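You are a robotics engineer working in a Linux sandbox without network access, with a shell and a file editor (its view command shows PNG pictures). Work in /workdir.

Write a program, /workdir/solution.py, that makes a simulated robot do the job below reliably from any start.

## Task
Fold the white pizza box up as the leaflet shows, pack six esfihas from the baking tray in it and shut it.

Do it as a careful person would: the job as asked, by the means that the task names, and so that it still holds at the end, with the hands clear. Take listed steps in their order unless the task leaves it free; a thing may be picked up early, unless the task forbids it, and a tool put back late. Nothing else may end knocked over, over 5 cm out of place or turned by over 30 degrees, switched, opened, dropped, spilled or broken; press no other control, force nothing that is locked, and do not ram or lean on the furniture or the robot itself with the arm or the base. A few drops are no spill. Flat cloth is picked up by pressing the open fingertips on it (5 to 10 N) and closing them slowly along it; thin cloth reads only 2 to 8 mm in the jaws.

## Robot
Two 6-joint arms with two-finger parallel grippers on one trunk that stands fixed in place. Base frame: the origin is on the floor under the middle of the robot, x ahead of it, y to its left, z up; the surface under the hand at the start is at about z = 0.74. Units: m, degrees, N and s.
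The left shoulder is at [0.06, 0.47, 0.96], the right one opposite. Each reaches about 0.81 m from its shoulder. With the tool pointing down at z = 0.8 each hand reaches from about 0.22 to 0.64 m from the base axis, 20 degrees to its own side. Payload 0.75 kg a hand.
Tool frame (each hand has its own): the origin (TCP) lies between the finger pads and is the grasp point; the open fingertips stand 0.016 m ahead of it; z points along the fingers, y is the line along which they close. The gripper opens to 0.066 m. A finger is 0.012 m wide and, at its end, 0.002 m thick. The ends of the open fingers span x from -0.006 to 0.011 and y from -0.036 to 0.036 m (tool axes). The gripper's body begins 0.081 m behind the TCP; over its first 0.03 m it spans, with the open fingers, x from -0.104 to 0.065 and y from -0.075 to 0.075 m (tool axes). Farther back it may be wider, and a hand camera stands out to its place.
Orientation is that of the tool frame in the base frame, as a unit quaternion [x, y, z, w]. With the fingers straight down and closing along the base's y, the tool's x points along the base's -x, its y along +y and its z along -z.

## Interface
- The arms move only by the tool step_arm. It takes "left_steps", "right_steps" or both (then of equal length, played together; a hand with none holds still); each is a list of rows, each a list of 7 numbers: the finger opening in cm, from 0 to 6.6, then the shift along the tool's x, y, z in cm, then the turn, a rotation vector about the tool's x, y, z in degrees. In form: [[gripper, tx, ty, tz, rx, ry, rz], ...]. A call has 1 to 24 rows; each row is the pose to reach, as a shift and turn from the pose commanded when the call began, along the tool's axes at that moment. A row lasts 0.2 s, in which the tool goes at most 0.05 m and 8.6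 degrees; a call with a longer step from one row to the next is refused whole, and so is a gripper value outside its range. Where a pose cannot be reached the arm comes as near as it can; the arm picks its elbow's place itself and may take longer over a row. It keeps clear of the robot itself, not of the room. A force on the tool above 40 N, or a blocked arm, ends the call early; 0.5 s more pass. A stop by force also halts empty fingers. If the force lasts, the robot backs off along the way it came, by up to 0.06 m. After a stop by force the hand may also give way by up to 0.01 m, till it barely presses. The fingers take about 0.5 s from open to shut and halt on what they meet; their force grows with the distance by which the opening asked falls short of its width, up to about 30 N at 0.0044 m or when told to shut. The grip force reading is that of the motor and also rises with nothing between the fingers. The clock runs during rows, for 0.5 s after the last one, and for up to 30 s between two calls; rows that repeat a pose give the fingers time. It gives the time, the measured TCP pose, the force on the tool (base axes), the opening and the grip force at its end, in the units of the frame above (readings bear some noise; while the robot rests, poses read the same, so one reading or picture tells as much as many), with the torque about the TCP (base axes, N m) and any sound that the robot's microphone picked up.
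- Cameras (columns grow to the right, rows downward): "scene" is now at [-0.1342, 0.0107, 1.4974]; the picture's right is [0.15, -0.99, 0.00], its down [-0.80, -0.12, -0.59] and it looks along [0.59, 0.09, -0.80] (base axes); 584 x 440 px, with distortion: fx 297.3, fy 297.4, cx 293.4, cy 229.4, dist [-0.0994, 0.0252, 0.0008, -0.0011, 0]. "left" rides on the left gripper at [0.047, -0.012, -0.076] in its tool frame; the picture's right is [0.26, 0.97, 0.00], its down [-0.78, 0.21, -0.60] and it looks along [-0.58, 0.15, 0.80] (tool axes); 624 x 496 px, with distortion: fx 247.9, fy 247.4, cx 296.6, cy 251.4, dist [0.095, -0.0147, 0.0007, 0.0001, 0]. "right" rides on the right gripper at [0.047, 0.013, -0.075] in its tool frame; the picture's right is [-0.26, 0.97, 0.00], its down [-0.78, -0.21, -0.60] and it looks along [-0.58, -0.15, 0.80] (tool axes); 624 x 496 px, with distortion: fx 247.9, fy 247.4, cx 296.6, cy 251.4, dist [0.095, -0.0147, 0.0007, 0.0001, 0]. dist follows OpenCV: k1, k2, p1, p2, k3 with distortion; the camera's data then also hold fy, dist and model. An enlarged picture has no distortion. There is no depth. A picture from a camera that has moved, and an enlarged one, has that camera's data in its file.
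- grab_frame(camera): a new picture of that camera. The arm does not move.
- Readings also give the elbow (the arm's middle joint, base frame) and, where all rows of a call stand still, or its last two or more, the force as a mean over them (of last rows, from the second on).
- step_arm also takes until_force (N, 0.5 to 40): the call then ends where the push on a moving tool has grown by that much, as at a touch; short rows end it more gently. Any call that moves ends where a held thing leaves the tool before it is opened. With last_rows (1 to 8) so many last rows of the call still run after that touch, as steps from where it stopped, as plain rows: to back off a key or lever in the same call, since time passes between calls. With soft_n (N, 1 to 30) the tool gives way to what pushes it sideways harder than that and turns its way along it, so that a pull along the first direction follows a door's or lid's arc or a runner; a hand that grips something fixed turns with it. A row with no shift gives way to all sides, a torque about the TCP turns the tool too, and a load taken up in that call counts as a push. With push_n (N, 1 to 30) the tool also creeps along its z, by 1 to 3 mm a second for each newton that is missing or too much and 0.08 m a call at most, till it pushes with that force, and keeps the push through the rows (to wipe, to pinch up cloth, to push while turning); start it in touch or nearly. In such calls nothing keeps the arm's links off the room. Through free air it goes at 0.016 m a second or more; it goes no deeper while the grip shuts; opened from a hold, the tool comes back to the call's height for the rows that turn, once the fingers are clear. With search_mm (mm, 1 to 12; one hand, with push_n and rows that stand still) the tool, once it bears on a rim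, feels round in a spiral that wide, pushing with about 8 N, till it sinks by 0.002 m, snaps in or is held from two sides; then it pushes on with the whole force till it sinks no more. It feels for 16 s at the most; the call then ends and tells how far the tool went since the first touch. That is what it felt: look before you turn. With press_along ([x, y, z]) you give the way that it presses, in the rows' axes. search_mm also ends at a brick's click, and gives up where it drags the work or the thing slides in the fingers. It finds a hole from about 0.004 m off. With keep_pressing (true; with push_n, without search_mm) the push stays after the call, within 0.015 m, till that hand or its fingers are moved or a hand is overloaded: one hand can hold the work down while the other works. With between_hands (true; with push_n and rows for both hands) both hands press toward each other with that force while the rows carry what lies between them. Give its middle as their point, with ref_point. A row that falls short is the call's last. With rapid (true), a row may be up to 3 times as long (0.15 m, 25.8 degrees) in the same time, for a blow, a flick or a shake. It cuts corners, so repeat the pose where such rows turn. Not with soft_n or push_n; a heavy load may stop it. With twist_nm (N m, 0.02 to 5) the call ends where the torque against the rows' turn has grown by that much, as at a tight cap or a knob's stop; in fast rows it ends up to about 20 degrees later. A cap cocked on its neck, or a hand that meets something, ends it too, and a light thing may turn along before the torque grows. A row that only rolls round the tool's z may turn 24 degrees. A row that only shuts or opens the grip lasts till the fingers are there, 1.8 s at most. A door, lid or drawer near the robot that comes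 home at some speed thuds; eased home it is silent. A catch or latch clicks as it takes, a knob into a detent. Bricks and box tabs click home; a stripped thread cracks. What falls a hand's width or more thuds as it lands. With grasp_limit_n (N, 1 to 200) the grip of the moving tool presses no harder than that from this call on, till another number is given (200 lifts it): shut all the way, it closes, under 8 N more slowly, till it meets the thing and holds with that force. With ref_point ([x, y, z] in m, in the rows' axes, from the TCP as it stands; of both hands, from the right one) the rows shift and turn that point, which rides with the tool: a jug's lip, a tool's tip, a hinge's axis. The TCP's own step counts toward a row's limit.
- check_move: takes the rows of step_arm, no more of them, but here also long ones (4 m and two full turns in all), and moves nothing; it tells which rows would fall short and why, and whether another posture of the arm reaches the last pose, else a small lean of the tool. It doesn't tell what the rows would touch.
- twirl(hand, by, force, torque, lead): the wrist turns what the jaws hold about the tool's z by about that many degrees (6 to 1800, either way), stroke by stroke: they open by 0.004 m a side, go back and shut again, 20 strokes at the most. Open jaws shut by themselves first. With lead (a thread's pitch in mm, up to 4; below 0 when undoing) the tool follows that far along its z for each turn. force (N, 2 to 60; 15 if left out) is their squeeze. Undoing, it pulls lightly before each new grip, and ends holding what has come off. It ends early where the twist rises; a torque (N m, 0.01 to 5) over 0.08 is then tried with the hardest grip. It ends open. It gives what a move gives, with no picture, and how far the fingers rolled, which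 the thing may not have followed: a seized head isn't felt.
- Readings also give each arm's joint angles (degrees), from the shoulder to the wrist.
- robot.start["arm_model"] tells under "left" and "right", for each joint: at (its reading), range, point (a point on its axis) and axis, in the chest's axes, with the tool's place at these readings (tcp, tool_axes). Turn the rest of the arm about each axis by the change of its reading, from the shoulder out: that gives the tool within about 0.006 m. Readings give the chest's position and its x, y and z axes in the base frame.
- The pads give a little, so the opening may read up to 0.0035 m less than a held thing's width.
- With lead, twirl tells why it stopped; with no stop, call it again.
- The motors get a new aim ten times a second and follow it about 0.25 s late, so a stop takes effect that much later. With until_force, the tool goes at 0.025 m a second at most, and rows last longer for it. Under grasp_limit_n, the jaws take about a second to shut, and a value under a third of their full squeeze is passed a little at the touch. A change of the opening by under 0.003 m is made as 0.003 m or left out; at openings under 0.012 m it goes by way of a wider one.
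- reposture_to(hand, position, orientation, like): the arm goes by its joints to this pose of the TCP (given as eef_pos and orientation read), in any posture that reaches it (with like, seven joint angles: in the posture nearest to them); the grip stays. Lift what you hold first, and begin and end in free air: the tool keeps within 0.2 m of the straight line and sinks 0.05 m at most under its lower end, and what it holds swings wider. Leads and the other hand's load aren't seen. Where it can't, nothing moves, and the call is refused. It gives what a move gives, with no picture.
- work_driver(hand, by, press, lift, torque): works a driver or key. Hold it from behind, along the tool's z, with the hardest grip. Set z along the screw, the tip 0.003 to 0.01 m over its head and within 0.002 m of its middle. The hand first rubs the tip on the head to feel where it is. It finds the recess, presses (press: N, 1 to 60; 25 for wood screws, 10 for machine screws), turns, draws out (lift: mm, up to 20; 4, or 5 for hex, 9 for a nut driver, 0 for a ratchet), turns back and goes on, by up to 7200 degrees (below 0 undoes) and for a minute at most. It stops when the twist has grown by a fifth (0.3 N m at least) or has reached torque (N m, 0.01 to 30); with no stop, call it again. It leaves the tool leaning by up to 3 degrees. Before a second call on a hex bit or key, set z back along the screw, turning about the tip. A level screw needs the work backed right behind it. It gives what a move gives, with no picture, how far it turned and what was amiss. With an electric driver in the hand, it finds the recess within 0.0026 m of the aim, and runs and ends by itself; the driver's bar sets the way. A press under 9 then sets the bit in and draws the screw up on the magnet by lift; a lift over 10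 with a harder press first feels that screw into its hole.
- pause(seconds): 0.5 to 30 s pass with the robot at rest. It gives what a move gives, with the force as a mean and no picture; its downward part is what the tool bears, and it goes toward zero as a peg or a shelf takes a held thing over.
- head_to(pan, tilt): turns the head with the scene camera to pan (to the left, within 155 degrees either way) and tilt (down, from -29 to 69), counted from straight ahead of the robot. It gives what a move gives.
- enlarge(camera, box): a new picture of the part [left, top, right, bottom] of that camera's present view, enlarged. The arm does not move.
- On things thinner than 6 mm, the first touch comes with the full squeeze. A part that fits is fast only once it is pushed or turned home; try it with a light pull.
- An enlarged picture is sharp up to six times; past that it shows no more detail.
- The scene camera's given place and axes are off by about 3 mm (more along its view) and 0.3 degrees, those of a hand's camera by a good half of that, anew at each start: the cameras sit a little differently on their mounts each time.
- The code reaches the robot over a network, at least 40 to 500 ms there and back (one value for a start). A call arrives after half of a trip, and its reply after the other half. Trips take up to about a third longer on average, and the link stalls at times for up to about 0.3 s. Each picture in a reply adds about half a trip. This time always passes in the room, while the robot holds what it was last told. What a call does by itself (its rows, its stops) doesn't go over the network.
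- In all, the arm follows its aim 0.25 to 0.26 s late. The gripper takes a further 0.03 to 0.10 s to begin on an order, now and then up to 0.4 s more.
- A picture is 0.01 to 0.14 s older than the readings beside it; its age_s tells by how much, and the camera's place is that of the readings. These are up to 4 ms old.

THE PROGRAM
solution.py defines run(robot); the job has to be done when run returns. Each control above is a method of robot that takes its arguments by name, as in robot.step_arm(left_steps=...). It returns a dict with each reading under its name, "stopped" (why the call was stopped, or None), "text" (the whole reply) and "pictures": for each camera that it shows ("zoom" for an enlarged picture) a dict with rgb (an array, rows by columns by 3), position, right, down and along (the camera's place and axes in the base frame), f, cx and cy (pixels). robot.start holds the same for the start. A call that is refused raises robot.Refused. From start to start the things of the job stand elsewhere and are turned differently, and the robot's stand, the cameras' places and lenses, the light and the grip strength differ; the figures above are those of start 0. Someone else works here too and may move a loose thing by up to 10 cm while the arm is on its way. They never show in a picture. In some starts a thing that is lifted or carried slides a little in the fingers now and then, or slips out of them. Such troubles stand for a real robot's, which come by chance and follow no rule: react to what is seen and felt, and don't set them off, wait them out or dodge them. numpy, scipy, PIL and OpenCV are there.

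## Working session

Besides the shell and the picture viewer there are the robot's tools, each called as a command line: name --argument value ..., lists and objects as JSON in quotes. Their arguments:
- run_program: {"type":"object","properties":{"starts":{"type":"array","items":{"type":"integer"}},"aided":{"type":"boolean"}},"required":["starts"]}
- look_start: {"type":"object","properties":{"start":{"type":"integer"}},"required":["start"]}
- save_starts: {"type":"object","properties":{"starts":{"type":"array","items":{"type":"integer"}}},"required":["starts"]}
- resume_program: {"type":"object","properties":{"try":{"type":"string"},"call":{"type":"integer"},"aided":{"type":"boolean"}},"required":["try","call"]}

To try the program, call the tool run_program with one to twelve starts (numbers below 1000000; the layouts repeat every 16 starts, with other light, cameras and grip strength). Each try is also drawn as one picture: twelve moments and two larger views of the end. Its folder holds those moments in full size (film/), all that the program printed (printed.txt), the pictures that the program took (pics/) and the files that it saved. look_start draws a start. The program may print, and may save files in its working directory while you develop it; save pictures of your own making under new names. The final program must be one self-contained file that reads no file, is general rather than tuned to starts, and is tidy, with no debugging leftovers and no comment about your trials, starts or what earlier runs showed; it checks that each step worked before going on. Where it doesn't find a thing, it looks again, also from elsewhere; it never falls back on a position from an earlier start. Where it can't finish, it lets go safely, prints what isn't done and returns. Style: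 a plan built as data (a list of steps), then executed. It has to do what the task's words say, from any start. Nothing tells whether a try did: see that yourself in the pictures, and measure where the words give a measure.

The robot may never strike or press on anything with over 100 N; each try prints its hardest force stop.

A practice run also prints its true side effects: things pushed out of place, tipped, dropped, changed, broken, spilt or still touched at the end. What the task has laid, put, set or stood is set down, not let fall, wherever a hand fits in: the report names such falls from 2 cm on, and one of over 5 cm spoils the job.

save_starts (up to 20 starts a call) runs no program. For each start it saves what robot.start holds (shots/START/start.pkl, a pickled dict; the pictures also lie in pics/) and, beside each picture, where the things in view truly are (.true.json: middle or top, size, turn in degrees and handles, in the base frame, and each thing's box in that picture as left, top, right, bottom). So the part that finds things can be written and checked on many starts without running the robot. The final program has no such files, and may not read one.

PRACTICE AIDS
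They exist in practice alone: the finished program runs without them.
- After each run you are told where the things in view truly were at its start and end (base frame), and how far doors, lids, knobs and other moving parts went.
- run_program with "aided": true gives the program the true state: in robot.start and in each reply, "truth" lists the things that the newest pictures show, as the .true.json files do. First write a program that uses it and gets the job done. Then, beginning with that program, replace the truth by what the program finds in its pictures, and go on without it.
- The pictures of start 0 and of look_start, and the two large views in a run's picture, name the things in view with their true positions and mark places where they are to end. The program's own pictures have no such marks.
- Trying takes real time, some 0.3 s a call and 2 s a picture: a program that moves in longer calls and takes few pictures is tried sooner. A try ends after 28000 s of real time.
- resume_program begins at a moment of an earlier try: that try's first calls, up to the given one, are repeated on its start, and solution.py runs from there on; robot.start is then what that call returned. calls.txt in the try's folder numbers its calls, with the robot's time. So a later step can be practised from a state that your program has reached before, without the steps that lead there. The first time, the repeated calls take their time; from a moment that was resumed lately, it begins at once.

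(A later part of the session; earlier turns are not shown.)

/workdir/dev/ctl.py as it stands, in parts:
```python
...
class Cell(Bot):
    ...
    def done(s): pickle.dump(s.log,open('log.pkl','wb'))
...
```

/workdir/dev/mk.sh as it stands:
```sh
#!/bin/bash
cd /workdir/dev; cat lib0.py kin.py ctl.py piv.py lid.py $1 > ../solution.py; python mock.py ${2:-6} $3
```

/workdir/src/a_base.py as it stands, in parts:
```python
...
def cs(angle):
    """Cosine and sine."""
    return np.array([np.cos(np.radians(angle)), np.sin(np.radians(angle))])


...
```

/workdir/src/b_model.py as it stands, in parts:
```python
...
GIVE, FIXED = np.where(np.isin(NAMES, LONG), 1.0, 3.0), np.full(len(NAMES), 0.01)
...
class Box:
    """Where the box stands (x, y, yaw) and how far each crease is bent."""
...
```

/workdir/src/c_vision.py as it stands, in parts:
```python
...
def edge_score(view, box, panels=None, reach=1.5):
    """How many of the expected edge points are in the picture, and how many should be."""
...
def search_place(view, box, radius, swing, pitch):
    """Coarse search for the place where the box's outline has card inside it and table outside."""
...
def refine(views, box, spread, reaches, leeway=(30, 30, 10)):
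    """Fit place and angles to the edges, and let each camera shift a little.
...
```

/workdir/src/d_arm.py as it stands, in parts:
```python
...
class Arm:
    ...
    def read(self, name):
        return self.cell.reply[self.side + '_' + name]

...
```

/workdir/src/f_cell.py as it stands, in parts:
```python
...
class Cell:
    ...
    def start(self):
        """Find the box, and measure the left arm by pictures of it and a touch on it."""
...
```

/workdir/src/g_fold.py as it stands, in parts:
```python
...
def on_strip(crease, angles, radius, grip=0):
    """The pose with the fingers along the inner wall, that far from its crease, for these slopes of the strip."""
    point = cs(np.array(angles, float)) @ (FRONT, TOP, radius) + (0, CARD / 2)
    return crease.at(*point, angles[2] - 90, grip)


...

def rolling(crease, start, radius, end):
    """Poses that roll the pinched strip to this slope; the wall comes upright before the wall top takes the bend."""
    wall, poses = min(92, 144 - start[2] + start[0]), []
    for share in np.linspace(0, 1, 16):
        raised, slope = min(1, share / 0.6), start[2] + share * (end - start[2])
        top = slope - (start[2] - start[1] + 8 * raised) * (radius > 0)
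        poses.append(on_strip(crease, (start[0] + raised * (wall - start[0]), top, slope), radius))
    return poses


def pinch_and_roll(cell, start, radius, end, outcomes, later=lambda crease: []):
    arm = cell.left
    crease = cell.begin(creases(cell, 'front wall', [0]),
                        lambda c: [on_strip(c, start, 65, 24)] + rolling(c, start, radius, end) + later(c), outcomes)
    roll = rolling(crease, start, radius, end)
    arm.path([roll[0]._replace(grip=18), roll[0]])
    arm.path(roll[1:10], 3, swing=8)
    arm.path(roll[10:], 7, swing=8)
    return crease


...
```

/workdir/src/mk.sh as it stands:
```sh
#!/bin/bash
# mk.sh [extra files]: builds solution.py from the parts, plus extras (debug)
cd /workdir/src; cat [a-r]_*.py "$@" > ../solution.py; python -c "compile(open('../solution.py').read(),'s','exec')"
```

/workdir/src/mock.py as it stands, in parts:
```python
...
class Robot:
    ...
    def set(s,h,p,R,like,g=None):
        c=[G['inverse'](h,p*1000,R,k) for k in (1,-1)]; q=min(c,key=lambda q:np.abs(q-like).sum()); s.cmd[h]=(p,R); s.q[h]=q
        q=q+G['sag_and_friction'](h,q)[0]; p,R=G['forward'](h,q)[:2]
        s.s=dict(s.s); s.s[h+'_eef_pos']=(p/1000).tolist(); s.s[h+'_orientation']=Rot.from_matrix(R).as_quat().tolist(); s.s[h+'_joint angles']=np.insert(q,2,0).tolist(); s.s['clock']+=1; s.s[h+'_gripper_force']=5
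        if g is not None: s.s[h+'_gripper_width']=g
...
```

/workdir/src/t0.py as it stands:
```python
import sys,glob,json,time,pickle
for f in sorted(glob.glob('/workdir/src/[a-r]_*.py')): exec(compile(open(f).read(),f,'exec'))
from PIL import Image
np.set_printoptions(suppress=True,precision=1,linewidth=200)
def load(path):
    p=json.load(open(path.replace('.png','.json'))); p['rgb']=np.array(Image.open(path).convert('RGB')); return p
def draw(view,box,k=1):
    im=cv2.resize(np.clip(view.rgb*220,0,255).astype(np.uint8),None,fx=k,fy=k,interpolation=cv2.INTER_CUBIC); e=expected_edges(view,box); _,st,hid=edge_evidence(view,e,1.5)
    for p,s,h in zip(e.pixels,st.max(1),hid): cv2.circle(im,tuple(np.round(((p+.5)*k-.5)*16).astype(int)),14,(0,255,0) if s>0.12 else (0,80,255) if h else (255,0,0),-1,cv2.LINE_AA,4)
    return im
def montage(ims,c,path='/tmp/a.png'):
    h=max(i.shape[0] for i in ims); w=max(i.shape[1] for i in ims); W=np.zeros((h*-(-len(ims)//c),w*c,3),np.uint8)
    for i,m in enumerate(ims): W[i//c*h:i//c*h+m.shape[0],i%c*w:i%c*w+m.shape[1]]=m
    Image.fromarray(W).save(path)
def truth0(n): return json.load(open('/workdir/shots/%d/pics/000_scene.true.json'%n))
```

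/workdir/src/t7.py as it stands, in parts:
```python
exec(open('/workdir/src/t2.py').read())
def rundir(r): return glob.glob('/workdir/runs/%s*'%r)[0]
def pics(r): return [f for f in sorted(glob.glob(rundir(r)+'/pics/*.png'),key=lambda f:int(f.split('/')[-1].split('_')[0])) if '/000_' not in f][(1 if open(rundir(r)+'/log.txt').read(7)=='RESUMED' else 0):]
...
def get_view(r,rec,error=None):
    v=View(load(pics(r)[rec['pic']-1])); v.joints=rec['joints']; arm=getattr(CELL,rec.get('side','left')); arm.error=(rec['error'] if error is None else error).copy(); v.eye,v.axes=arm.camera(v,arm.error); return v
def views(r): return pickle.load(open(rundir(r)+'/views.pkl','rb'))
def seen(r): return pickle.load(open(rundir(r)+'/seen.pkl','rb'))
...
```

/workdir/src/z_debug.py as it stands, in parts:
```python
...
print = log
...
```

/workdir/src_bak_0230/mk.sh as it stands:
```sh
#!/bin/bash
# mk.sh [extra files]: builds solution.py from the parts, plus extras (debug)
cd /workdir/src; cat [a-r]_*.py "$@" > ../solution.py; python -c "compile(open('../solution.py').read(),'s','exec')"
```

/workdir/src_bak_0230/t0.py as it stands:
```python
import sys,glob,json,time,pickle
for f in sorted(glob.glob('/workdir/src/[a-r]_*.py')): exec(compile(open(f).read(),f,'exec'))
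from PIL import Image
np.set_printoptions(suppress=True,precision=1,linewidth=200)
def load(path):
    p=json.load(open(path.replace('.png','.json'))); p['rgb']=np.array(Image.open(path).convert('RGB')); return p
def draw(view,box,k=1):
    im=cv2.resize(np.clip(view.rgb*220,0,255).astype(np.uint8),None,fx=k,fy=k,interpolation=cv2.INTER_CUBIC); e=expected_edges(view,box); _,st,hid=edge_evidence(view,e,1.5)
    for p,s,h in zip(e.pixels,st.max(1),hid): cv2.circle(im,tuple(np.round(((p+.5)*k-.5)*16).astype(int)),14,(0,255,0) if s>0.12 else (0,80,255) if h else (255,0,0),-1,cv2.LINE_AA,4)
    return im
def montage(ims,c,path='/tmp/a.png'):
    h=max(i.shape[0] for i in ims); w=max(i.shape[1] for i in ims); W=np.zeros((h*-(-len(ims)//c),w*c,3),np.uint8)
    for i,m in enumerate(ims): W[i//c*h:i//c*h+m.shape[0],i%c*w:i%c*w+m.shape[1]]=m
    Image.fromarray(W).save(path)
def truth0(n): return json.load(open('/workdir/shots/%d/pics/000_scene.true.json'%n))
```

```bash
cd /workdir/runs; cut -c1-170 095_start5/log.txt
```

```text
RESUMED /workdir/state2/800.30_0.3804.pkl 800.1 [376.2 438.8   0.4] [ 0.  46.9  4.3  4.3 -0.9  1.   0.6 75.1 76.3 85.5  1.2 73.6 73.5 84.3  0.3]
STEP crease_top call 0 real 0
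   1 reposture_to  iw=4 wt=4 fw=47 nfe=76 ffe=74 ns=75 fs=74 nbe=86 fbe=85
 hover fw 0 -106 -1 +1 3 pic 1 t 805 place 377 440 0 d 1.9 1.6 -0.6  
   4 pinch_and_roll l @ 1 -135 35 e 0 3 -1 F 2 -2 2 g 2.2 34N fw=49 box 375 441 1  
   5 pinch_and_roll l @ 1 -102 47 e -1 2 -1 F 2 0 3 g 2.2 33N wt=17 fw=94 nfe=105 ffe=104 box 376 441 0  
   6 pinch_and_roll l @ 1 -100 45 e -2 2 -0 F -9 2 19 g 2.2 33N wt=56 nfe=113 ffe=113 ns=77 fs=77 box 375 441 0  
   7 crease_top l @ 1 -133 38 e -1 0 0 F -4 4 2 g 2.0 33N wt=26 fw=52 nfe=77 ffe=77 box 373 439 1  
   8 crease_top l @ 2 -133 38 e -1 0 -0 F -4 2 2 g 18.0 0N  box 373 439 1  
   9 crease_top l @ 2 -145 105 e -1 -0 -0 F 0 1 -3 g 18.0 0N  box 373 439 1  
   10 fingers l @ 2 -146 107 e -1 -1 1 F -0 0 -2 g 66.0 0N  box 373 439 1  
 LOOK 15 pic 3 t 829 place 375 440 0 d 2.0 1.1 -0.7 fw=51 wt=28 iw=2 
STEP fold_strip call 15 real 36
 hover fw 0 -106 -1 +1 18 pic 4 t 836 place 376 440 0 d 2.2 1.2 -0.7  
   19 pinch_and_roll l @ -1 -137 58 e -1 1 -1 F 2 0 3 g 1.8 34N  box 373 440 1  
   20 pinch_and_roll l @ -1 -101 63 e -1 3 -2 F 2 -1 4 g 1.8 32N iw=9 wt=39 fw=79 nfe=86 ffe=86 box 374 453 1  
   21 pinch_and_roll l @ -0 -94 53 e -0 1 -1 F -5 -1 15 g 1.8 33N iw=15 wt=67 fw=77 nfe=92 ffe=93 ns=79 fs=79 box 374 453 1  
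   22 roll_strip l @ 0 -80 38 e 0 1 1 F 2 2 8 g 32.5 2N iw=12 wt=92 fw=76 nfe=88 ffe=88 ns=89 fs=89 box 374 453 1  
   23 roll_strip l @ 2 -82 53 e 1 -1 1 F -6 4 20 g 30.5 0N wt=95 box 374 453 1  
   24 roll_strip l @ 2 -90 45 e 2 8 0 F -4 9 16 g 0.0 0N iw=14 wt=93 fw=82 box 374 456 1  
   25 roll_strip l @ 1 -88 45 e -0 4 -1 F 0 2 12 g 0.8 0N fw=80 box 374 451 0  
   26 roll_strip l @ 2 -106 55 e 1 5 -1 F -2 3 1 g 49.5 0N  box 374 448 0  
   27 roll_strip l @ 3 -108 35 e 1 3 -1 F -4 4 6 g 50.0 1N iw=12 box 373 447 0  
   28 clamp_strip l @ 3 -98 39 e 1 -3 6 F 2 -2 13 g 28.3 4N iw=44 wt=81 fw=83 box 374 440 0  
   29 clamp_strip l @ 1 -97 12 e -1 -1 1 F -1 -2 12 g 26.5 7N iw=74 wt=86 fw=91 nfe=91 ffe=91 box 374 440 0  
   30 clamp_strip l @ 3 -104 13 e 2 2 2 F -8 6 9 g 11.5 33N iw=110 wt=70 nfe=90 ffe=90 box 375 442 0  
   31 fingers l @ 1 -104 13 e 2 2 2 F -7 5 10 g 11.5 33N  box 375 442 1  
   32 clamp_strip l @ 1 -104 8 e 2 2 1 F 5 0 19 g 13.0 14N iw=101 wt=80 box 375 442 1  ['heard: click, click']
   33 clamp_strip l @ 1 -104 6 e 2 2 -1 F -1 2 9 g 12.7 6N  box 375 442 1  
   34 clamp_strip l @ 1 -104 6 e 0 1 -1 F -1 1 2 g 12.7 6N  box 375 441 0  
   35 clamp_strip l @ 2 -104 6 e -0 0 -1 F 2 -1 -0 g 13.0 4N  box 374 441 0  
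   36 fingers l @ 1 -109 8 e -0 -1 1 F 0 -0 -2 g 30.0 0N iw=99 box 374 444 0  
   37 clamp_strip l @ 1 -117 14 e -0 -0 0 F -4 3 2 g 66.0 0N  box 375 455 0  
   38 clamp_strip l @ -2 -116 99 e -2 -0 0 F -0 1 -4 g 66.0 0N  box 375 455 0  
 LOOK 43 pic 6 t 881 place 377 456 0 d 1.3 1.6 0.1 fw=88 wt=90 iw=107 ns=90 nfe=86 fs=90 ffe=86 BAD iw 107/99 nfe 86/90 wt 90/80
STEP press_strip call 43 real 104
 hover fw 0 -106 +1 +1 46 pic 7 t 893 place 377 456 0 d 1.2 1.5 0.2  BAD nfe 86/90
   47 press_strip l @ 1 -99 57 e -1 0 0 F 1 -1 2 g 40.0 0N  box 375 455 0  
   48 press_strip l @ -0 -98 48 e -2 1 1 F -3 1 14 g 39.8 0N  box 375 455 0  
   49 press_strip l @ -0 -98 47 e -2 1 1 F -9 2 18 g 39.8 0N iw=93 wt=86 fw=89 box 375 455 0  
   50 press_strip l @ -0 -98 47 e -2 1 2 F -9 3 24 g 39.5 0N iw=90 wt=88 box 375 455 0  
   51 press_strip l @ 0 -99 98 e -1 -0 -1 F -0 1 -4 g 40.0 0N  box 375 454 0  
   52 fingers l @ 1 -100 99 e -1 -1 -0 F -0 0 -3 g 66.0 0N  box 375 454 0  
 LOOK 55 pic 8 t 903 place 378 455 0 d 2.4 1.7 0.2  
STEP rock back wall call 55 real 119
```

```bash
cd /workdir/src; python3 - <<'E'
s=open('g_fold.py').read()
old=s[s.index("def rolling(crease"):s.index("def pinch_and_roll")]
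new='''def rolling(crease, start, radius, end):
    """Poses that roll the pinched strip to this slope; a wall top not yet creased bends once the wall is upright."""
    wall, poses = min(92, 144 - start[2] + start[0]), []
    for share in np.linspace(0, 1, 16):
        raised, slope = min(1, share / (0.9 if radius > 0 else 0.6)), start[2] + share * (end - start[2])
        top = slope - (start[2] - start[1] + 8 * raised) * (radius > 0)
        poses.append(on_strip(crease, (start[0] + raised * (wall - start[0]), top, slope), radius))
    return poses


'''
s=s.replace(old,new); open('g_fold.py','w').write(s)
E
./mk.sh z_debug.py; grep -n "STEP fold_strip" ../runs/094_start{0,7,10}/log.txt | head -20; for s in 0 7 10; do sed -n '1,3p' ../runs/094_start$s/calls.txt | cut -c1-150; done; grep -n -B3 -A1 "^STEP fold_strip call 507" ../runs/094_start10/log.txt | cut -c1-150; sed -n '590,600p' ../runs/094_start10/calls.txt | cut -c1-120
```

```text
../runs/094_start0/log.txt:346:STEP fold_strip call 498 real 805
../runs/094_start0/log.txt:375:STEP fold_strip call 535 real 887
../runs/094_start0/log.txt:381:STEP fold_strip call 544 real 900
../runs/094_start0/log.txt:399:STEP fold_strip call 570 real 954
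../runs/094_start0/log.txt:405:STEP fold_strip call 579 real 972
../runs/094_start0/log.txt:425:STEP fold_strip call 606 real 1021
../runs/094_start0/log.txt:437:STEP fold_strip call 622 real 1083
../runs/094_start0/log.txt:449:STEP fold_strip call 638 real 1134
../runs/094_start7/log.txt:366:STEP fold_strip call 520 real 784
../runs/094_start7/log.txt:389:STEP fold_strip call 548 real 851
../runs/094_start7/log.txt:395:STEP fold_strip call 558 real 865
../runs/094_start7/log.txt:419:STEP fold_strip call 587 real 929
../runs/094_start7/log.txt:425:STEP fold_strip call 596 real 940
../runs/094_start7/log.txt:449:STEP fold_strip call 625 real 1004
../runs/094_start7/log.txt:473:STEP fold_strip call 654 real 1097
../runs/094_start10/log.txt:351:STEP fold_strip call 507 real 741
../runs/094_start10/log.txt:375:STEP fold_strip call 536 real 804
../runs/094_start10/log.txt:399:STEP fold_strip call 566 real 882
../runs/094_start10/log.txt:405:STEP fold_strip call 575 real 898
../runs/094_start10/log.txt:430:STEP fold_strip call 605 real 969
1 1.6 s reposture_to
2 4.3 s reposture_to
3 5.7 s head_to
1 2.2 s reposture_to
2 4.0 s reposture_to
3 5.2 s head_to
1 2.1 s reposture_to
2 4.4 s reposture_to
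3 5.8 s head_to
348-   500 raise_wall l @ -2 -160 94 e -0 -1 1 F -0 1 -4 g 16.1 0N fw=47 ffe=74 box 369 420 1  
349-   501 fingers l @ -2 -160 95 e -0 -1 2 F 2 -1 -3 g 66.0 0N  box 369 420 1  
350- LOOK 507 pic 88 t 874 place 368 420 0 d -0.6 -0.1 -0.4 fw=46 BAD wt -1/3
351:STEP fold_strip call 507 real 741
352- hover fw 0 -106 -1 +1 510 pic 89 t 880 place 369 420 0 d -0.1 0.1 -0.5  BAD wt -1/3
590 1041.6 s step_arm
591 1043.6 s step_arm
592 1045.3 s step_arm
593 1046.1 s step_arm
594 1047.2 s step_arm
595 1048.2 s step_arm
596 1049.2 s step_arm
597 1050.3 s step_arm
598 1051.3 s step_arm
599 1052.8 s step_arm
600 1055.2 s step_arm
```

resume_program --try "085_start5" --call 459 --aided true

```text
start 5: the program ran to its end; ended at 905 s after 57 calls; force stops 0; side effects: none; picture: runs/096_start5/film.png
truly, at the start (base frame, m): white pizza box middle [0.481, 0.239, 0.741], turned -4.0 degrees; esfiha middle [0.495, -0.109, 0.753], turned -127.0 degrees; white pizza box inside top [0.481, 0.241, 0.743], turned -4.0 degrees; esfiha middle [0.576, -0.273, 0.753], turned 123.0 degrees; esfiha middle [0.511, -0.224, 0.753], turned 23.0 degrees; esfiha middle [0.446, -0.175, 0.753], turned -77.0 degrees; esfiha middle [0.56, -0.159, 0.753], turned -27.0 degrees; esfiha middle [0.626, -0.208, 0.753], turned 73.0 degrees; white pizza box left front ear middle [0.35, 0.117, 0.741], turned to 0.0 degrees (shut 90.0, open 0.0); baking tray middle [0.536, -0.191, 0.744], turned -127.0 degrees; white pizza box wall top middle [0.471, 0.086, 0.741], turned to 0.0 degrees (shut 90.0, open 0.0); white pizza box inner wall middle [0.469, 0.062, 0.741], turned to 0.0 degrees (shut 90.0, open 0.0); white pizza box front wall middle [0.473, 0.111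, 0.741], turned to -0.0 degrees (shut 90.0, open 0.0); white pizza box left side middle [0.358, 0.247, 0.741], turned to 0.0 degrees (shut 90.0, open 0.0); white pizza box right front ear middle [0.595, 0.101, 0.741], turned to 0.0 degrees (shut 90.0, open 0.0); white pizza box left back ear middle [0.366, 0.374, 0.741], turned to 0.0 degrees (shut 90.0, open 0.0)
truly, at the end (base frame, m): white pizza box middle [0.374, 0.453, 0.742], turned 1.0 degrees; esfiha middle [0.495, -0.109, 0.753], turned -127.0 degrees; esfiha middle [0.576, -0.273, 0.753], turned 123.0 degrees; esfiha middle [0.511, -0.224, 0.753], turned 23.0 degrees; esfiha middle [0.446, -0.175, 0.753], turned -77.0 degrees; esfiha middle [0.56, -0.159, 0.753], turned -27.0 degrees; esfiha middle [0.626, -0.208, 0.753], turned 73.0 degrees; white pizza box wall top middle [0.375, 0.349, 0.784], turned to 91.3 degrees (shut 90.0, open 0.0); white pizza box front wall middle [0.375, 0.346, 0.763], turned to 89.3 degrees (shut 90.0, open 0.0); white pizza box inner wall middle [0.375, 0.353, 0.763], turned to 87.8 degrees (shut 90.0, open 0.0); white pizza box left side middle [0.272, 0.451, 0.763], turned to 89.4 degrees (shut 90.0, open 0.0); white pizza box right side middle [0.475, 0.454, 0.763], turned to 89.4 degrees (shut 90.0, open 0.0); leaflet middle [0.81, 0.273, 0.873], turned -78.0 degrees
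truly, parts that move: white pizza box left front ear turns from 90 (shut) to 0 (open) degrees: 0 at the start, 0 to 113 on the way, 89.5 at the end; white pizza box wall top turns from 90 (shut) to 0 (open) degrees: 0 at the start, 0 to 98 on the way, 91.3 at the end; white pizza box inner wall turns from 90 (shut) to 0 (open) degrees: 0 at the start, 0 to 109.9 on the way, 87.8 at the end; white pizza box front wall turns from 90 (shut) to 0 (open) degrees: -0 at the start, -0 to 94.5 on the way, 89.3 at the end; white pizza box left side turns from 90 (shut) to 0 (open) degrees: 0 at the start, 0 to 90.1 on the way, 89.4 at the end; white pizza box right front ear turns from 90 (shut) to 0 (open) degrees: 0 at the start, 0 to 112.9 on the way, 89.5 at the end; white pizza box left back ear turns from 90 (shut) to 0 (open) degrees: 0 at the start, 0 to 85.5 on the way, 85.4 at the end; white pizza box right side turns from 90 (shut) to 0 (open) degrees: 73.6 at the start, 73.6 to 90.1 on the way, 89.4 at the end
stopped calls 55 real 111 iw=88 wt=91 fw=89 nfe=90 ffe=90 ns=89 fs=89 nbe=85 fbe=85
```

```bash
cd /workdir/runs; cut -c1-150 096_start5/log.txt | sed -n '13,40p'; grep -n -E " (87[0-9]|88[01])\.[0-9] s" 094_start10/calls.txt; grep -n -E " (95[5-9]|96[0-4])\.[0-9] s" 094_start0/calls.txt;  grep -E "^ LOOK 498" 094_start0/log.txt | cut -c1-80; grep -E " (121[5-9]|122[0-9]|123[0-3]|126[5-9]|127[0-9]|128[0-2])\.[0-9] s" 094_start1/calls.txt; grep -E " (125[0-9]|126[0-9])\.[0-9] s" 094_start12/calls.txt
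```

```text
STEP fold_strip call 15 real 33
 hover fw 0 -106 -1 +1 18 pic 4 t 836 place 376 440 1 d 1.9 1.4 -0.5  
   19 pinch_and_roll l @ -1 -136 59 e -2 2 -0 F 1 -1 2 g 1.8 33N  box 374 440 1  
   20 pinch_and_roll l @ -0 -103 62 e -1 2 -2 F 1 -0 5 g 1.8 33N iw=10 wt=44 fw=74 nfe=85 ffe=85 box 376 445 0  
   21 pinch_and_roll l @ -0 -87 54 e -0 0 -0 F -4 -0 14 g 1.8 33N iw=13 wt=60 fw=86 nfe=100 ffe=101 ns=79 fs=78 box 375 446 1  
   22 roll_strip l @ -0 -73 37 e 0 2 0 F 2 2 8 g 32.3 2N wt=86 nfe=92 ffe=94 ns=88 fs=88 box 376 446 1  
   23 roll_strip l @ 1 -75 51 e 2 -1 -0 F -3 3 14 g 31.0 0N wt=94 fw=84 nfe=89 ffe=90 ns=90 fs=90 box 376 446 1  
   24 roll_strip l @ 2 -81 41 e -1 5 -4 F -5 7 9 g 0.0 0N wt=97 fw=88 box 373 445 0  
   25 roll_strip l @ 1 -80 43 e -3 4 -4 F 0 0 6 g 1.0 0N iw=11 wt=95 fw=86 box 373 443 0  
   26 roll_strip l @ 2 -94 53 e -2 4 -4 F -2 2 -2 g 49.5 0N wt=94 box 373 436 0  
   27 roll_strip l @ 2 -96 33 e -2 1 -3 F -6 4 4 g 49.8 1N  box 372 434 0  
   28 clamp_strip l @ 2 -95 33 e -2 -3 1 F 5 -3 3 g 28.0 4N iw=29 wt=98 fw=88 nfe=91 box 373 437 0  
   29 clamp_strip l @ 2 -96 13 e -2 -3 1 F 1 -3 14 g 28.8 8N iw=60 wt=97 box 373 437 0  
   30 clamp_strip l @ 1 -103 13 e 1 1 2 F -6 4 11 g 11.5 33N iw=110 wt=70 fw=91 box 375 441 1  
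   31 fingers l @ 1 -104 13 e 1 1 2 F -4 4 9 g 11.5 33N  box 375 441 1  
   32 clamp_strip l @ 1 -104 6 e 1 1 -1 F 6 -3 16 g 13.0 12N iw=100 wt=80 box 375 441 1  ['heard: click, click']
   33 clamp_strip l @ 1 -105 6 e -0 1 -1 F -2 1 4 g 12.5 7N  box 374 442 1  
   34 clamp_strip l @ 1 -105 6 e -0 1 -1 F 1 -1 -0 g 12.7 7N  box 374 442 1  
   35 clamp_strip l @ -0 -105 6 e -1 1 -1 F -1 2 -0 g 12.7 5N  box 374 442 1  
   36 fingers l @ 0 -110 8 e -1 -2 1 F -2 1 1 g 29.7 0N iw=99 box 374 444 1  
   37 clamp_strip l @ -0 -115 14 e -0 0 0 F -5 2 2 g 66.0 0N  box 375 454 1  
   38 clamp_strip l @ -3 -115 98 e -2 -0 -0 F -0 1 -4 g 66.0 0N  box 375 454 1  
 LOOK 43 pic 6 t 880 place 376 456 1 d 0.9 2.0 -0.4 fw=87 wt=90 iw=106 ns=90 nfe=86 fs=90 ffe=86 BAD wt 90/80 iw 106/99 nfe 86/90
STEP press_strip call 43 real 96
 hover fw 0 -106 +1 +1 46 pic 7 t 892 place 376 456 1 d 1.1 2.1 -0.4  BAD nfe 86/90
   47 press_strip l @ -0 -99 57 e -1 -0 -0 F 2 1 3 g 40.3 0N  box 375 454 1  
   48 press_strip l @ -1 -99 48 e -2 0 1 F -1 1 14 g 40.5 1N  box 375 454 1  
   49 press_strip l @ -1 -98 47 e -1 1 1 F -11 2 18 g 40.5 0N iw=89 wt=90 fw=89 box 375 454 1  
505:505 871.5 s reposture_to
506:506 873.8 s reposture_to
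507:507 873.9 s grab_frame
508:508 878.4 s reposture_to
509:509 879.5 s step_arm
510:510 879.6 s grab_frame
511:511 881.3 s step_arm
497:497 957.8 s reposture_to
498:498 958.1 s grab_frame
499:499 962.9 s reposture_to
500:500 964.3 s step_arm
501:501 964.6 s grab_frame
 LOOK 498 pic 88 t 958 place 364 418 1 d 2.1 1.1 -0.2 fw=47 BAD wt -1/3
672 1215.2 s step_arm
673 1216.3 s step_arm
674 1217.4 s reposture_to
675 1217.5 s grab_frame
676 1219.6 s reposture_to
677 1220.8 s head_to
678 1220.9 s grab_frame
679 1221.2 s enlarge
680 1226.4 s reposture_to
681 1227.3 s step_arm
682 1227.4 s grab_frame
683 1232.0 s reposture_to
684 1232.8 s step_arm
685 1233.0 s grab_frame
696 1265.4 s reposture_to
697 1267.4 s reposture_to
698 1267.5 s grab_frame
699 1269.6 s reposture_to
700 1270.7 s head_to
701 1270.9 s grab_frame
702 1271.2 s enlarge
703 1273.6 s reposture_to
704 1274.7 s step_arm
705 1274.9 s grab_frame
706 1276.6 s step_arm
707 1277.5 s step_arm
708 1278.5 s step_arm
709 1279.5 s step_arm
710 1280.9 s step_arm
711 1282.6 s step_arm
710 1252.0 s reposture_to
711 1252.1 s grab_frame
712 1254.4 s reposture_to
713 1255.5 s head_to
714 1255.6 s grab_frame
715 1255.9 s enlarge
716 1258.1 s reposture_to
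717 1259.3 s step_arm
718 1259.4 s grab_frame
719 1261.1 s step_arm
720 1261.9 s step_arm
721 1263.4 s step_arm
722 1265.0 s step_arm
723 1266.0 s step_arm
```

```bash
cd /workdir/runs; ls -la 094_start1 | head -40; tail -5 094_start1/log.txt | cut -c1-200; cat 094_start1/printed.txt; python3 -c "
import pickle
V=pickle.load(open('094_start1/views.pkl','rb')); print([v['pic'] for v in V][-50:])"; ls 094_start1/pics | tail -30
```

```text
total 29456
drwxr-xr-x   4 agent agent   4096 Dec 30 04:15 .
drwxr-xr-x 123 agent agent   4096 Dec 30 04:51 ..
-rw-r--r--   1 agent agent  25552 Jan  1  1970 calls.txt
drwxr-xr-x   2 agent agent   4096 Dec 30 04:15 film
-rw-r--r--   1 agent agent 902469 Jan  1  1970 film.png
-rw-r--r--   1 agent agent  63679 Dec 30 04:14 log.txt
-rw-r--r--   1 agent agent 771508 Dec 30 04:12 overview1024.pkl
-rw-r--r--   1 agent agent 771508 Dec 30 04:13 overview1054.pkl
-rw-r--r--   1 agent agent 771508 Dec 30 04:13 overview1084.pkl
-rw-r--r--   1 agent agent 771508 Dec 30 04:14 overview1110.pkl
-rw-r--r--   1 agent agent 771508 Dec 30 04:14 overview1137.pkl
-rw-r--r--   1 agent agent 771508 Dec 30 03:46 overview4.pkl
-rw-r--r--   1 agent agent 771508 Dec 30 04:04 overview678.pkl
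-rw-r--r--   1 agent agent 771508 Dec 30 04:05 overview701.pkl
-rw-r--r--   1 agent agent 771508 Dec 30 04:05 overview729.pkl
-rw-r--r--   1 agent agent 771508 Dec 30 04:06 overview754.pkl
-rw-r--r--   1 agent agent 771508 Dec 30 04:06 overview774.pkl
-rw-r--r--   1 agent agent 771508 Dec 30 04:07 overview804.pkl
-rw-r--r--   1 agent agent 771508 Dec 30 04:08 overview832.pkl
-rw-r--r--   1 agent agent 771508 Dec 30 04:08 overview859.pkl
-rw-r--r--   1 agent agent 771508 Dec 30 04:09 overview883.pkl
-rw-r--r--   1 agent agent 771508 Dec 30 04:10 overview910.pkl
-rw-r--r--   1 agent agent 771508 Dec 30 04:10 overview936.pkl
-rw-r--r--   1 agent agent 771508 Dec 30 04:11 overview964.pkl
-rw-r--r--   1 agent agent 771508 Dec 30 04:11 overview995.pkl
drwxr-xr-x   2 agent agent  20480 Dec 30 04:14 pics
-rw-r--r--   1 agent agent    106 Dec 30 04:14 printed.txt
-rw-r--r--   1 agent agent 112345 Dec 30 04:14 seen.pkl
-rw-r--r--   1 agent agent  99636 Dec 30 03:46 solution.py
-rw-r--r--   1 agent agent 187205 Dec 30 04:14 views.pkl
-rw-r--r--   1 agent agent 776862 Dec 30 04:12 zoom1025.pkl
-rw-r--r--   1 agent agent 776862 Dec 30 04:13 zoom1055.pkl
-rw-r--r--   1 agent agent 776862 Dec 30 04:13 zoom1085.pkl
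-rw-r--r--   1 agent agent 776862 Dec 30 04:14 zoom1111.pkl
-rw-r--r--   1 agent agent 776862 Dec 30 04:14 zoom1138.pkl
-rw-r--r--   1 agent agent 776862 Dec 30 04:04 zoom679.pkl
-rw-r--r--   1 agent agent 776862 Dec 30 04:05 zoom702.pkl
-rw-r--r--   1 agent agent 776862 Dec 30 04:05 zoom730.pkl
-rw-r--r--   1 agent agent 776862 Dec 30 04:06 zoom755.pkl
   1131 fingers l @ 29 -194 77 e 1 -1 2 F 3 -4 -3 g 65.9 0N  box 341 223 -10  
   1132 let_go l @ 26 -191 129 e 0 -0 -1 F 1 -0 -5 g 65.9 0N  box 341 223 -10  
 LOOK 1134 pic 204 t 1904 place 340 222 -10 d -0.9 -0.5 -0.5  BAD wt 85/91
 STOCK 1138 [[-41, 64], [34, 67], [45, 2]] 3 true [[34, 66, 12], [-41, 63, 12], [46, 3, 12]]
not done: pack six esfihas; shut the lid
done calls 1138 real 1719 fs=91 ffe=90 fw=89 wt=91 fbe=84 iw=88 bw=9 nW=91 f=55 fW=90 nbe=82 ns=91 nfe=90
[123, 124, 125, 126, 129, 130, 131, 134, 135, 136, 139, 140, 143, 144, 145, 148, 149, 150, 153, 154, 155, 158, 159, 160, 163, 164, 165, 168, 169, 170, 173, 174, 175, 178, 179, 180, 183, 184, 185, 188, 189, 190, 193, 194, 195, 198, 199, 202, 203, 204]
929_left.json
929_left.png
939_left.json
939_left.png
942_scene.json
942_scene.png
943_zoom.json
943_zoom.png
946_left.json
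946_left.png
956_left.json
956_left.png
966_left.json
966_left.png
969_scene.json
969_scene.png
970_zoom.json
970_zoom.png
973_left.json
973_left.png
981_left.json
981_left.png
992_left.json
992_left.png
995_scene.json
995_scene.png
996_zoom.json
996_zoom.png
999_left.json
999_left.png
```

```bash
cd /workdir/src; sed -i "s#def rundir(r): return glob.glob('/workdir/runs/%s\*'%r)\[0\]#def rundir(r): return sorted(glob.glob('/workdir/runs/%s*'%r))[0]#" t7.py; cat t2.py; cat > /tmp/s2.py <<'E'
exec(open('/workdir/src/t7.py').read())
rng=np.random.default_rng(0)
def test(r,rec,b):
    v=get_view(r,rec)
    try:
        st=refine([v],b,GIVE/2,(10,6,3,2),leeway=(2,2,.5)); f0,d0=edge_score(v,st,reach=2)
        v=get_view(r,rec)
        mv=refine([v],search_place(v,b,110,20,10),FIXED,(10,6,3,2)); f1,d1=edge_score(v,mv,reach=2)
    except Exception as e: return 'EXC '+repr(e)[:30]
    return '%.2f %3.0f/%3.0f | %.2f %3.0f/%3.0f off %3.0f'%(f0/(d0+10),f0,d0,f1/(d1+10),f1,d1,np.linalg.norm((mv.place-b.place)[:2]))
for r in ('094_start1','094_start12','094_start0'):
    V={x['pic']:x for x in views(r)}; done=set()
    for rec in seen(r):
        if not rec['tag'].startswith(('confirm','hover')) or rec['pic'] in done or rec['pic'] not in V: continue
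        done.add(rec['pic']); x=V[rec['pic']]; b=Box(x['place'],x['angles'])
        if rec['tag'].startswith('hover') and rng.random()<.6: continue
        a=rng.uniform(0,360); d=rng.uniform(15,90); b2=Box(b.place+[*(d*cs(a)),rng.normal()*5],b.angles)
        t=time.time(); print(r[4:],rec['pic'],rec['tag'][:20].ljust(20),test(r,x,b),'  moved %2.0f:'%d,test(r,x,b2),'%.1fs'%(time.time()-t),flush=True)
E
python3 /tmp/s2.py
```

```text
exec(open('/workdir/src/t0.py').read())
src=open('/workdir/src/mock.py').read().replace("G={}; exec(compile(open('/workdir/solution.py').read(),'/workdir/solution.py','exec'),G)","G=globals()").split("if __name__")[0]; exec(src)
start1 11 hover ffe 122 -103 - 0.81  82/ 92 | 0.81  82/ 92 off   3   moved 18: 0.54  52/ 86 | 0.81  82/ 92 off  20 0.3s
start1 14 hover fs 102 -138 +1 0.67  53/ 69 | 0.66  53/ 70 off   2   moved 60: 0.00   0/ 90 | 0.66  53/ 70 off  59 0.3s
start1 20 hover fs 102 -138 +1 0.73  59/ 71 | 0.74  59/ 70 off   2   moved 15: 0.10   7/ 55 | 0.74  59/ 70 off  13 0.2s
start1 26 confirm left False   0.49  42/ 76 | 0.48  39/ 71 off   1   moved 28: 0.24  18/ 66 | 0.48  39/ 71 off  28 0.3s
start1 41 hover ns -102 -35 -1 0.80  67/ 74 | 0.79  67/ 74 off   1   moved 61: 0.08   9/103 | 0.79  67/ 74 off  62 0.4s
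start1 44 hover fs 102 -60 +1  0.83  56/ 57 | 0.83  55/ 56 off   5   moved 66: 0.18  11/ 53 | 0.83  55/ 56 off  63 0.3s
start1 46 hover ns -102 70 +1  0.70  88/115 | 0.74  88/110 off   2   moved 25: 0.15  21/130 | 0.74  88/110 off  23 0.4s
start1 58 hover ffe 80 -103 +1 0.69 234/328 | 0.67 225/325 off   2   moved 42: 0.19  37/183 | 0.62 207/321 off  44 0.6s
start1 71 hover fw -76 -106 -1 0.81 113/128 | 0.66 113/160 off   1   moved 62: 0.05   7/135 | 0.77  85/100 off  63 0.5s
start1 74 hover fw 0 -106 -1 + 0.71 140/188 | 0.64 127/187 off   4   moved 33: 0.40  74/175 | 0.63 124/186 off  29 0.5s
start1 88 hover fs 102 0 +1 +1 0.77  35/ 35 | 0.49  18/ 27 off  61   moved 19: 0.52  15/ 18 | 0.14   5/ 22 off  48 0.3s
start1 90 confirm left False   0.17  15/ 80 | 0.44  39/ 78 off   6   moved 22: 0.02   2/ 81 | 0.43  38/ 78 off  24 0.3s
start1 98 hover fs 102 0 +1 +1 0.87  85/ 87 | 0.83  59/ 60 off   1   moved 86: 0.00   0/ 44 | 0.28  20/ 60 off  32 0.3s
start1 103 hover fs 102 0 +1 +1 0.86  86/ 89 | 0.86  84/ 89 off   1   moved 48: 0.00   0/ 50 | 0.20  10/ 41 off 103 0.3s
start1 111 hover fs 102 0 +1 +1 0.89  88/ 90 | 0.87  79/ 80 off   1   moved 86: 0.01   0/ 38 | 0.29  18/ 51 off  90 0.3s
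start1 113 hover f 0 350 +1 +1  0.76  87/103 | 0.77  86/102 off   4   moved 55: 0.12  14/107 | 0.77  86/102 off  59 0.3s
start1 130 confirm left True    0.52  53/ 91 | 0.40  40/ 91 off   5   moved 68: 0.11  10/ 80 | 0.11  11/ 98 off  48 0.3s
start1 135 confirm left True    0.62  77/115 | 0.24  26/ 97 off  24   moved 70: 0.01   1/ 99 | 0.61  26/ 33 off  51 0.3s
start1 144 confirm left False   0.46  31/ 57 | 0.07   3/ 35 off 109   moved 16: 0.00   0/ 60 | 0.10   6/ 53 off 105 0.2s
start1 149 confirm left False   0.49  34/ 59 | 0.09   4/ 35 off 110   moved 87: 0.09   7/ 70 | 0.09   6/ 56 off 142 0.2s
start1 154 confirm left False   0.49  34/ 58 | 0.06   3/ 35 off 113   moved 82: 0.09   8/ 70 | 0.21  18/ 75 off 121 0.2s
start1 159 confirm left True    0.50  34/ 58 | 0.09   6/ 57 off 102   moved 32: 0.13   7/ 47 | 0.13   8/ 53 off 104 0.2s
start1 164 confirm left False   0.29  21/ 63 | 0.27  31/104 off  62   moved 35: 0.11   8/ 63 | 0.05   2/ 30 off 128 0.3s
start1 169 confirm left False   0.33  21/ 54 | 0.11   8/ 62 off 143   moved 85: 0.05   2/ 35 | 0.19   9/ 38 off 102 0.2s
start1 174 confirm left False   0.26  19/ 61 | 0.25  29/108 off  62   moved 61: 0.25  16/ 56 | 0.12   8/ 59 off 112 0.2s
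start1 179 confirm left False   0.31  22/ 61 | 0.24  29/111 off  64   moved 16: 0.35  20/ 47 | 0.55  29/ 43 off  26 0.2s
start1 184 confirm left False   0.29  21/ 61 | 0.26  30/105 off  63   moved 85: 0.06   2/ 25 | 0.08   9/108 off 118 0.2s
start1 189 confirm left False   0.29  21/ 62 | 0.04   1/ 25 off 143   moved 20: 0.06   5/ 63 | 0.11   4/ 26 off 140 0.2s
start1 194 confirm left False   0.30  22/ 64 | 0.11   7/ 54 off 145   moved 87: 0.03   1/ 30 | 0.07   4/ 42 off  88 0.2s
start1 203 confirm left False   0.41  30/ 65 | 0.13   5/ 31 off 144   moved 33: 0.00   0/ 33 | 0.14   7/ 41 off 135 0.2s
start12 25 hover fs 102 0 +1 +1 0.87  67/ 67 | 0.87  66/ 66 off   1   moved 37: 0.21  16/ 64 | 0.87  66/ 66 off  37 0.2s
start12 28 hover fs 102 60 +1 + 0.75  56/ 65 | 0.76  55/ 63 off   1   moved 87: 0.00   0/ 55 | 0.76  55/ 63 off  87 0.3s
start12 30 confirm left False   0.03   5/175 | 0.84 165/187 off  42   moved 60: 0.04   4/109 | 0.84 165/187 off  78 0.3s
start12 39 hover ns -102 35 +1  0.85  99/107 | 0.85  94/100 off   1   moved 77: 0.06   5/ 73 | 0.85  94/100 off  76 0.3s
start12 42 hover ns -102 35 -1  0.73  79/ 98 | 0.72  77/ 97 off   3   moved 42: 0.18  16/ 82 | 0.74  80/ 99 off  40 0.3s
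start12 45 hover ns -102 45 +1  0.83  84/ 92 | 0.84  85/ 92 off   2   moved 68: 0.03   4/118 | 0.84  85/ 92 off  66 0.3s
start12 51 hover nbe -80 103 -1 0.69  48/ 60 | 0.69  48/ 60 off   0   moved 44: 0.00   0/ 53 | 0.69  48/ 60 off  43 0.3s
start12 56 hover ffe 80 -103 +1 0.86 226/252 | 0.64 174/263 off   5   moved 38: 0.60 149/238 | 0.84 230/262 off  36 0.5s
start12 59 hover fbe 80 103 -1  0.69  71/ 93 | 0.68  72/ 95 off   0   moved 53: 0.04   4/107 | 0.68  72/ 95 off  53 0.4s
start12 62 hover fbe 80 103 -1  0.83  50/ 50 | 0.84  51/ 51 off   1   moved 29: 0.05   3/ 67 | 0.84  51/ 51 off  29 0.2s
start12 65 hover nbe -80 103 -1 0.86 108/115 | 0.86 108/115 off   2   moved 87: 0.01   0/ 36 | 0.86 108/115 off  88 0.3s
start12 68 hover fw -76 -106 +1 0.76  50/ 56 | 0.76  50/ 56 off   1   moved 34: 0.07   5/ 54 | 0.06   4/ 49 off  34 0.2s
start12 71 hover fs 102 0 +1 +1 0.81  57/ 61 | 0.77  53/ 59 off   4   moved 28: 0.03   2/ 82 | 0.41  32/ 66 off   8 0.3s
start12 73 hover fw 0 -106 -1 + 0.57 110/184 | 0.52  99/180 off   3   moved 58: 0.07  10/137 | 0.52  99/180 off  61 0.4s
start12 85 confirm left False   0.49  96/187 | 0.49  97/189 off   1   moved 58: 0.08  27/320 | 0.28  76/263 off  41 0.5s
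start12 86 hover fw 0 -106 -1 + 0.80 171/203 | 0.80 167/198 off   1   moved 59: 0.10  21/209 | 0.80 167/198 off  59 0.6s
start12 91 hover bw -76 106 +1  0.89 152/160 | 0.88 153/163 off   3   moved 58: 0.04   9/193 | 0.89 155/163 off  58 0.5s
start12 94 hover fs 102 0 +1 +1 0.75  33/ 34 | 0.06   3/ 34 off  73   moved 52: 0.01   0/ 32 | 0.16   8/ 41 off  73 0.2s
start12 96 confirm left False   0.35  32/ 79 | 0.32  28/ 78 off   5   moved 44: 0.09   9/ 84 | 0.38  34/ 78 off  42 0.3s
start12 99 confirm left False   0.40  36/ 80 | 0.40  37/ 82 off   6   moved 22: 0.01   1/ 77 | 0.40  37/ 82 off  27 0.2s
start12 100 hover fW 98 260 -1 + 0.58  71/111 | 0.57  67/109 off   4   moved 83: 0.00   0/ 77 | 0.57  67/109 off  86 0.3s
start12 103 hover fs 102 0 +1 +1 0.84  60/ 61 | 0.09   4/ 31 off  71   moved 21: 0.00   0/ 26 | 0.09   4/ 40 off  63 0.2s
start12 105 hover fW 98 260 -1 + 0.57  38/ 57 | 0.57  38/ 57 off  10   moved 52: 0.00   0/ 48 | 0.27  19/ 62 off  58 0.2s
start12 108 hover fs 102 0 +1 +1 0.74  34/ 36 | 0.10   4/ 32 off  71   moved 68: 0.00   0/ 34 | 0.34  17/ 41 off  37 0.2s
start12 113 hover nW -98 225 +1  0.76  49/ 55 | 0.76  49/ 55 off   1   moved 58: 0.00   0/ 43 | 0.76  49/ 55 off  58 0.2s
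start12 116 hover fs 102 0 +1 +1 0.90  86/ 86 | 0.13   7/ 45 off  69   moved 89: 0.00   0/ 40 | 0.66  51/ 67 off  80 0.2s
start12 118 hover f 0 350 +1 +1  0.75  92/112 | 0.64  79/113 off   7   moved 51: 0.14  21/141 | 0.64  78/113 off  49 0.3s
start12 121 hover fs 102 0 +1 +1 0.73  33/ 35 | 0.04   2/ 42 off  73   moved 84: 0.00   0/ 47 | 0.14   9/ 50 off  68 0.3s
start12 139 confirm right False  0.42  37/ 79 | 0.15  26/161 off 100   moved 44: 0.08  16/185 | 0.17  29/160 off 115 0.4s
start12 144 confirm right False  0.42  36/ 75 | 0.15  22/144 off  91   moved 74: 0.06  11/175 | 0.12  29/231 off 115 0.4s
start12 149 confirm right True   0.52  48/ 82 | 0.07   7/ 86 off  59   moved 81: 0.02   2/102 | 0.10  17/152 off 131 0.4s
start12 154 confirm left True    0.74  69/ 83 | 0.76  69/ 81 off   1   moved 74: 0.20  20/ 91 | 0.16  20/113 off  70 0.3s
start12 159 confirm right False  0.39  35/ 80 | 0.08  16/195 off 137   moved 75: 0.06   6/ 92 | 0.12  27/217 off 134 0.4s
start12 164 confirm right False  0.39  33/ 74 | 0.14  24/161 off  96   moved 46: 0.06   5/ 88 | 0.09  20/204 off 136 0.4s
start12 169 confirm right False  0.40  33/ 72 | 0.15  25/158 off  97   moved 46: 0.09  15/164 | 0.11  29/266 off 116 0.4s
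start12 174 confirm right False  0.39  34/ 77 | 0.14  23/155 off  93   moved 79: 0.06   7/ 97 | 0.11  13/110 off 126 0.3s
start12 179 confirm right False  0.42  35/ 74 | 0.15  25/159 off 102   moved 77: 0.01   1/ 79 | 0.15   8/ 44 off  52 0.3s
start12 184 confirm right False  0.41  35/ 76 | 0.13  23/167 off  99   moved 47: 0.05  10/179 | 0.17  27/146 off 115 0.4s
start12 189 confirm right False  0.37  30/ 71 | 0.14  24/158 off  94   moved 53: 0.04   9/184 | 0.13  33/235 off 119 0.4s
start12 194 confirm right False  0.42  37/ 78 | 0.19  28/140 off  86   moved 51: 0.08  11/124 | 0.17  36/205 off 109 0.4s
start0 11 hover fbe 122 103 -1 0.73 164/216 | 0.73 165/216 off   2   moved 73: 0.20  43/206 | 0.73 165/216 off  74 0.5s
start0 37 hover ns -102 35 +1  0.84  94/101 | 0.84  94/102 off   2   moved 77: 0.03   4/133 | 0.84  94/102 off  79 0.3s
start0 46 hover ns -102 45 +1  0.75  75/ 90 | 0.73  73/ 90 off   3   moved 77: 0.05   5/ 94 | 0.73  73/ 90 off  75 0.3s
start0 49 hover ns -102 0 +1 - 0.79  74/ 84 | 0.77  74/ 86 off   8   moved 41: 0.11  12/102 | 0.81  79/ 87 off  46 0.4s
start0 54 hover nfe -80 -103 + 0.79  87/101 | 0.35  40/104 off   7   moved 59: 0.02   3/ 97 | 0.76  86/104 off  61 0.2s
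start0 57 hover nbe -80 103 -1 0.81  53/ 55 | 0.74  53/ 61 off   4   moved 29: 0.04   4/ 80 | 0.74  53/ 61 off  27 0.3s
start0 65 hover fbe 80 103 -1  0.72  73/ 92 | 0.70  68/ 87 off   1   moved 67: 0.01   1/ 95 | 0.70  68/ 87 off  68 0.4s
start0 71 hover fs 102 0 +1 +1 0.76  48/ 53 | 0.76  48/ 53 off   1   moved 40: 0.03   3/ 75 | 0.39  30/ 66 off  68 0.3s
start0 78 confirm left False   0.48  97/193 | 0.45  91/191 off   4   moved 27: 0.16  36/211 | 0.16  34/208 off  18 0.5s
start0 79 hover fw 0 -106 -1 + 0.83 112/125 | 0.81 105/119 off   2   moved 32: 0.07   9/115 | 0.81 105/120 off  33 0.4s
start0 85 confirm left False   0.45  96/203 | 0.45  96/204 off   3   moved 69: 0.02   2/129 | 0.15  31/201 off  74 0.5s
start0 86 hover fw 0 -106 -1 + 0.72  80/102 | 0.73  81/101 off   3   moved 33: 0.01   2/143 | 0.73  81/101 off  34 0.5s
start0 89 confirm left False   0.35  77/209 | 0.19  51/264 off  11   moved 89: 0.02   5/217 | 0.30  80/257 off  82 0.6s
start0 93 confirm left False   0.21  33/151 | 0.41  68/157 off  14   moved 67: 0.03   3/114 | 0.15  19/115 off 118 0.4s
start0 96 confirm left False   0.42  68/152 | 0.42  66/148 off   3   moved 83: 0.03   4/113 | 0.42  66/148 off  82 0.5s
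start0 100 confirm left False   0.04   6/154 | 0.04   7/167 off  58   moved 59: 0.01   1/126 | 0.10  14/139 off 111 0.5s
start0 103 confirm left False   0.28  46/155 | 0.33  58/168 off   3   moved 20: 0.07  13/168 | 0.32  58/170 off  22 0.5s
start0 110 hover fw 0 -106 -1 + 0.79  83/ 95 | 0.23  39/160 off  10   moved 49: 0.06   6/ 86 | 0.70  83/109 off  46 0.3s
start0 113 confirm left False   0.49  74/141 | 0.18  30/154 off  12   moved 71: 0.00   0/ 65 | 0.54  74/129 off  71 0.3s
start0 114 hover fw 0 -106 -1 + 0.90 188/198 | 0.66 140/203 off   2   moved 41: 0.04   8/185 | 0.66 140/203 off  40 0.5s
```

```bash
cd /workdir/runs; for s in 0 1 7 10 12 3; do echo "== $s"; grep -E "^STEP|MOVE|^again" 094_start$s/log.txt | awk '/^STEP/{printf "\n%s %s %s %s", $2,$3,$4,($5=="call"||$4=="call"||$3=="call")?"":$5; next} /MOVE/{printf " [move]"; next} {printf " {%s}", substr($0,8,50)}' | sed 's/ call.*\[/ [/; s/ call [0-9]*//; s/ call//' | awk '/fold_strip/{exit} {printf "%s; ", $0}'; echo; done
```

```text
== 0
; start ; lever_side far side ; lever_side far side ; pry_side far side ; bite_side far side ; draw_over far side ; lever_side near side  [move]; lever_side near side ; draw_over far side ; lever_side near side ; pry_side near side ; bite_side near side ; draw_over near side  {stopped in row 10 (left hand): the force on the to}; draw_over near side  {stopped in row 10 (left hand): the force on the to}; draw_over near side  [move]; draw_over near side ; roll_ear near front ear; roll_ear near back ear; roll_ear far front ear [move]; roll_ear far front ear; roll_ear far back ear; roll_ear far back ear; rock front wall  [move]; rock front wall ; raise_strip [move]; raise_strip ; raise_strip ; raise_wall ; 
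== 1
; start ; lever_side far side ; lever_side far side ; lever_side far side ; lever_side far side ; pry_side far side ; bite_side far side ; draw_over far side ; lever_side near side  [move]; lever_side near side ; lever_side near side ; pry_side near side  {stopped in row 3 (left hand): the force on the too}; bite_side near side  [move]; bite_side near side ; draw_over near side  {stopped in row 3 (left hand): the force on the too}; roll_ear near front ear; roll_ear near back ear; roll_ear far front ear; roll_ear far back ear [move]; roll_ear far back ear; roll_ear far back ear; rock front wall  [move]; rock front wall ; raise_strip ; raise_wall ; 
== 7
; start ; lever_side far side ; lever_side far side  [move]; lever_side far side  [move]; lever_side far side ; lever_side far side ; pry_side far side ; bite_side far side  [move]; bite_side far side ; draw_over far side  [move] {the box has moved}; draw_over far side  [move]; draw_over far side ; lever_side near side  [move]; lever_side near side  {stopped in row 2 (left hand): the force on the too}; lever_side near side ; pry_side near side  {stopped in row 3 (left hand): the force on the too}; bite_side near side  [move]; bite_side near side ; draw_over near side ; roll_ear near front ear; roll_ear near back ear [move]; roll_ear near back ear; roll_ear far front ear; roll_ear far back ear [move]; roll_ear far back ear; roll_ear near back ear; roll_ear far back ear; rock front wall ; raise_strip [move]; raise_strip ; raise_wall ; 
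== 10
; start ; lever_side far side ; lever_side far side ; lever_side far side ; pry_side far side ; bite_side far side ; draw_over far side ; draw_over far side ; lever_side near side ; lever_side near side ; lever_side near side ; pry_side near side ; draw_over far side ; pry_side near side ; bite_side near side ; draw_over near side ; roll_ear near front ear; roll_ear near back ear; roll_ear near back ear; roll_ear far front ear [move]; roll_ear far front ear; roll_ear far back ear; roll_ear far back ear; rock front wall  [move]; rock front wall ; raise_strip [move]; raise_strip ; raise_wall ; 
== 12
; start ; lever_side far side ; lever_side far side  [move]; lever_side far side ; pry_side far side ; bite_side far side ; draw_over far side ; lever_side near side  [move] {stopped in row 1 (left hand): the force on the too}; lever_side near side  {the box has moved}; lever_side near side ; lever_side near side ; pry_side near side ; bite_side near side ; draw_over near side ; roll_ear near front ear; roll_ear near back ear; roll_ear far front ear [move]; roll_ear far front ear; roll_ear far back ear; roll_ear far back ear; roll_ear near back ear; rock front wall ; raise_strip [move]; raise_strip ; raise_strip ; raise_strip ; raise_wall ; 
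== 3
; start ; lever_side far side  [move] {the box cannot be moved}; lever_side far side  [move] {the box cannot be moved}; lever_side far side  [move] {the box cannot be moved}; lever_side far side  [move] {the box cannot be moved}; lever_side far side  [move] {the box cannot be moved}; lever_side far side  [move] {the box cannot be moved}; lever_side far side  [move] {the box cannot be moved}; lever_side far side  [move] {the box cannot be moved}; lever_side far side  [move] {the box cannot be moved}; 
```

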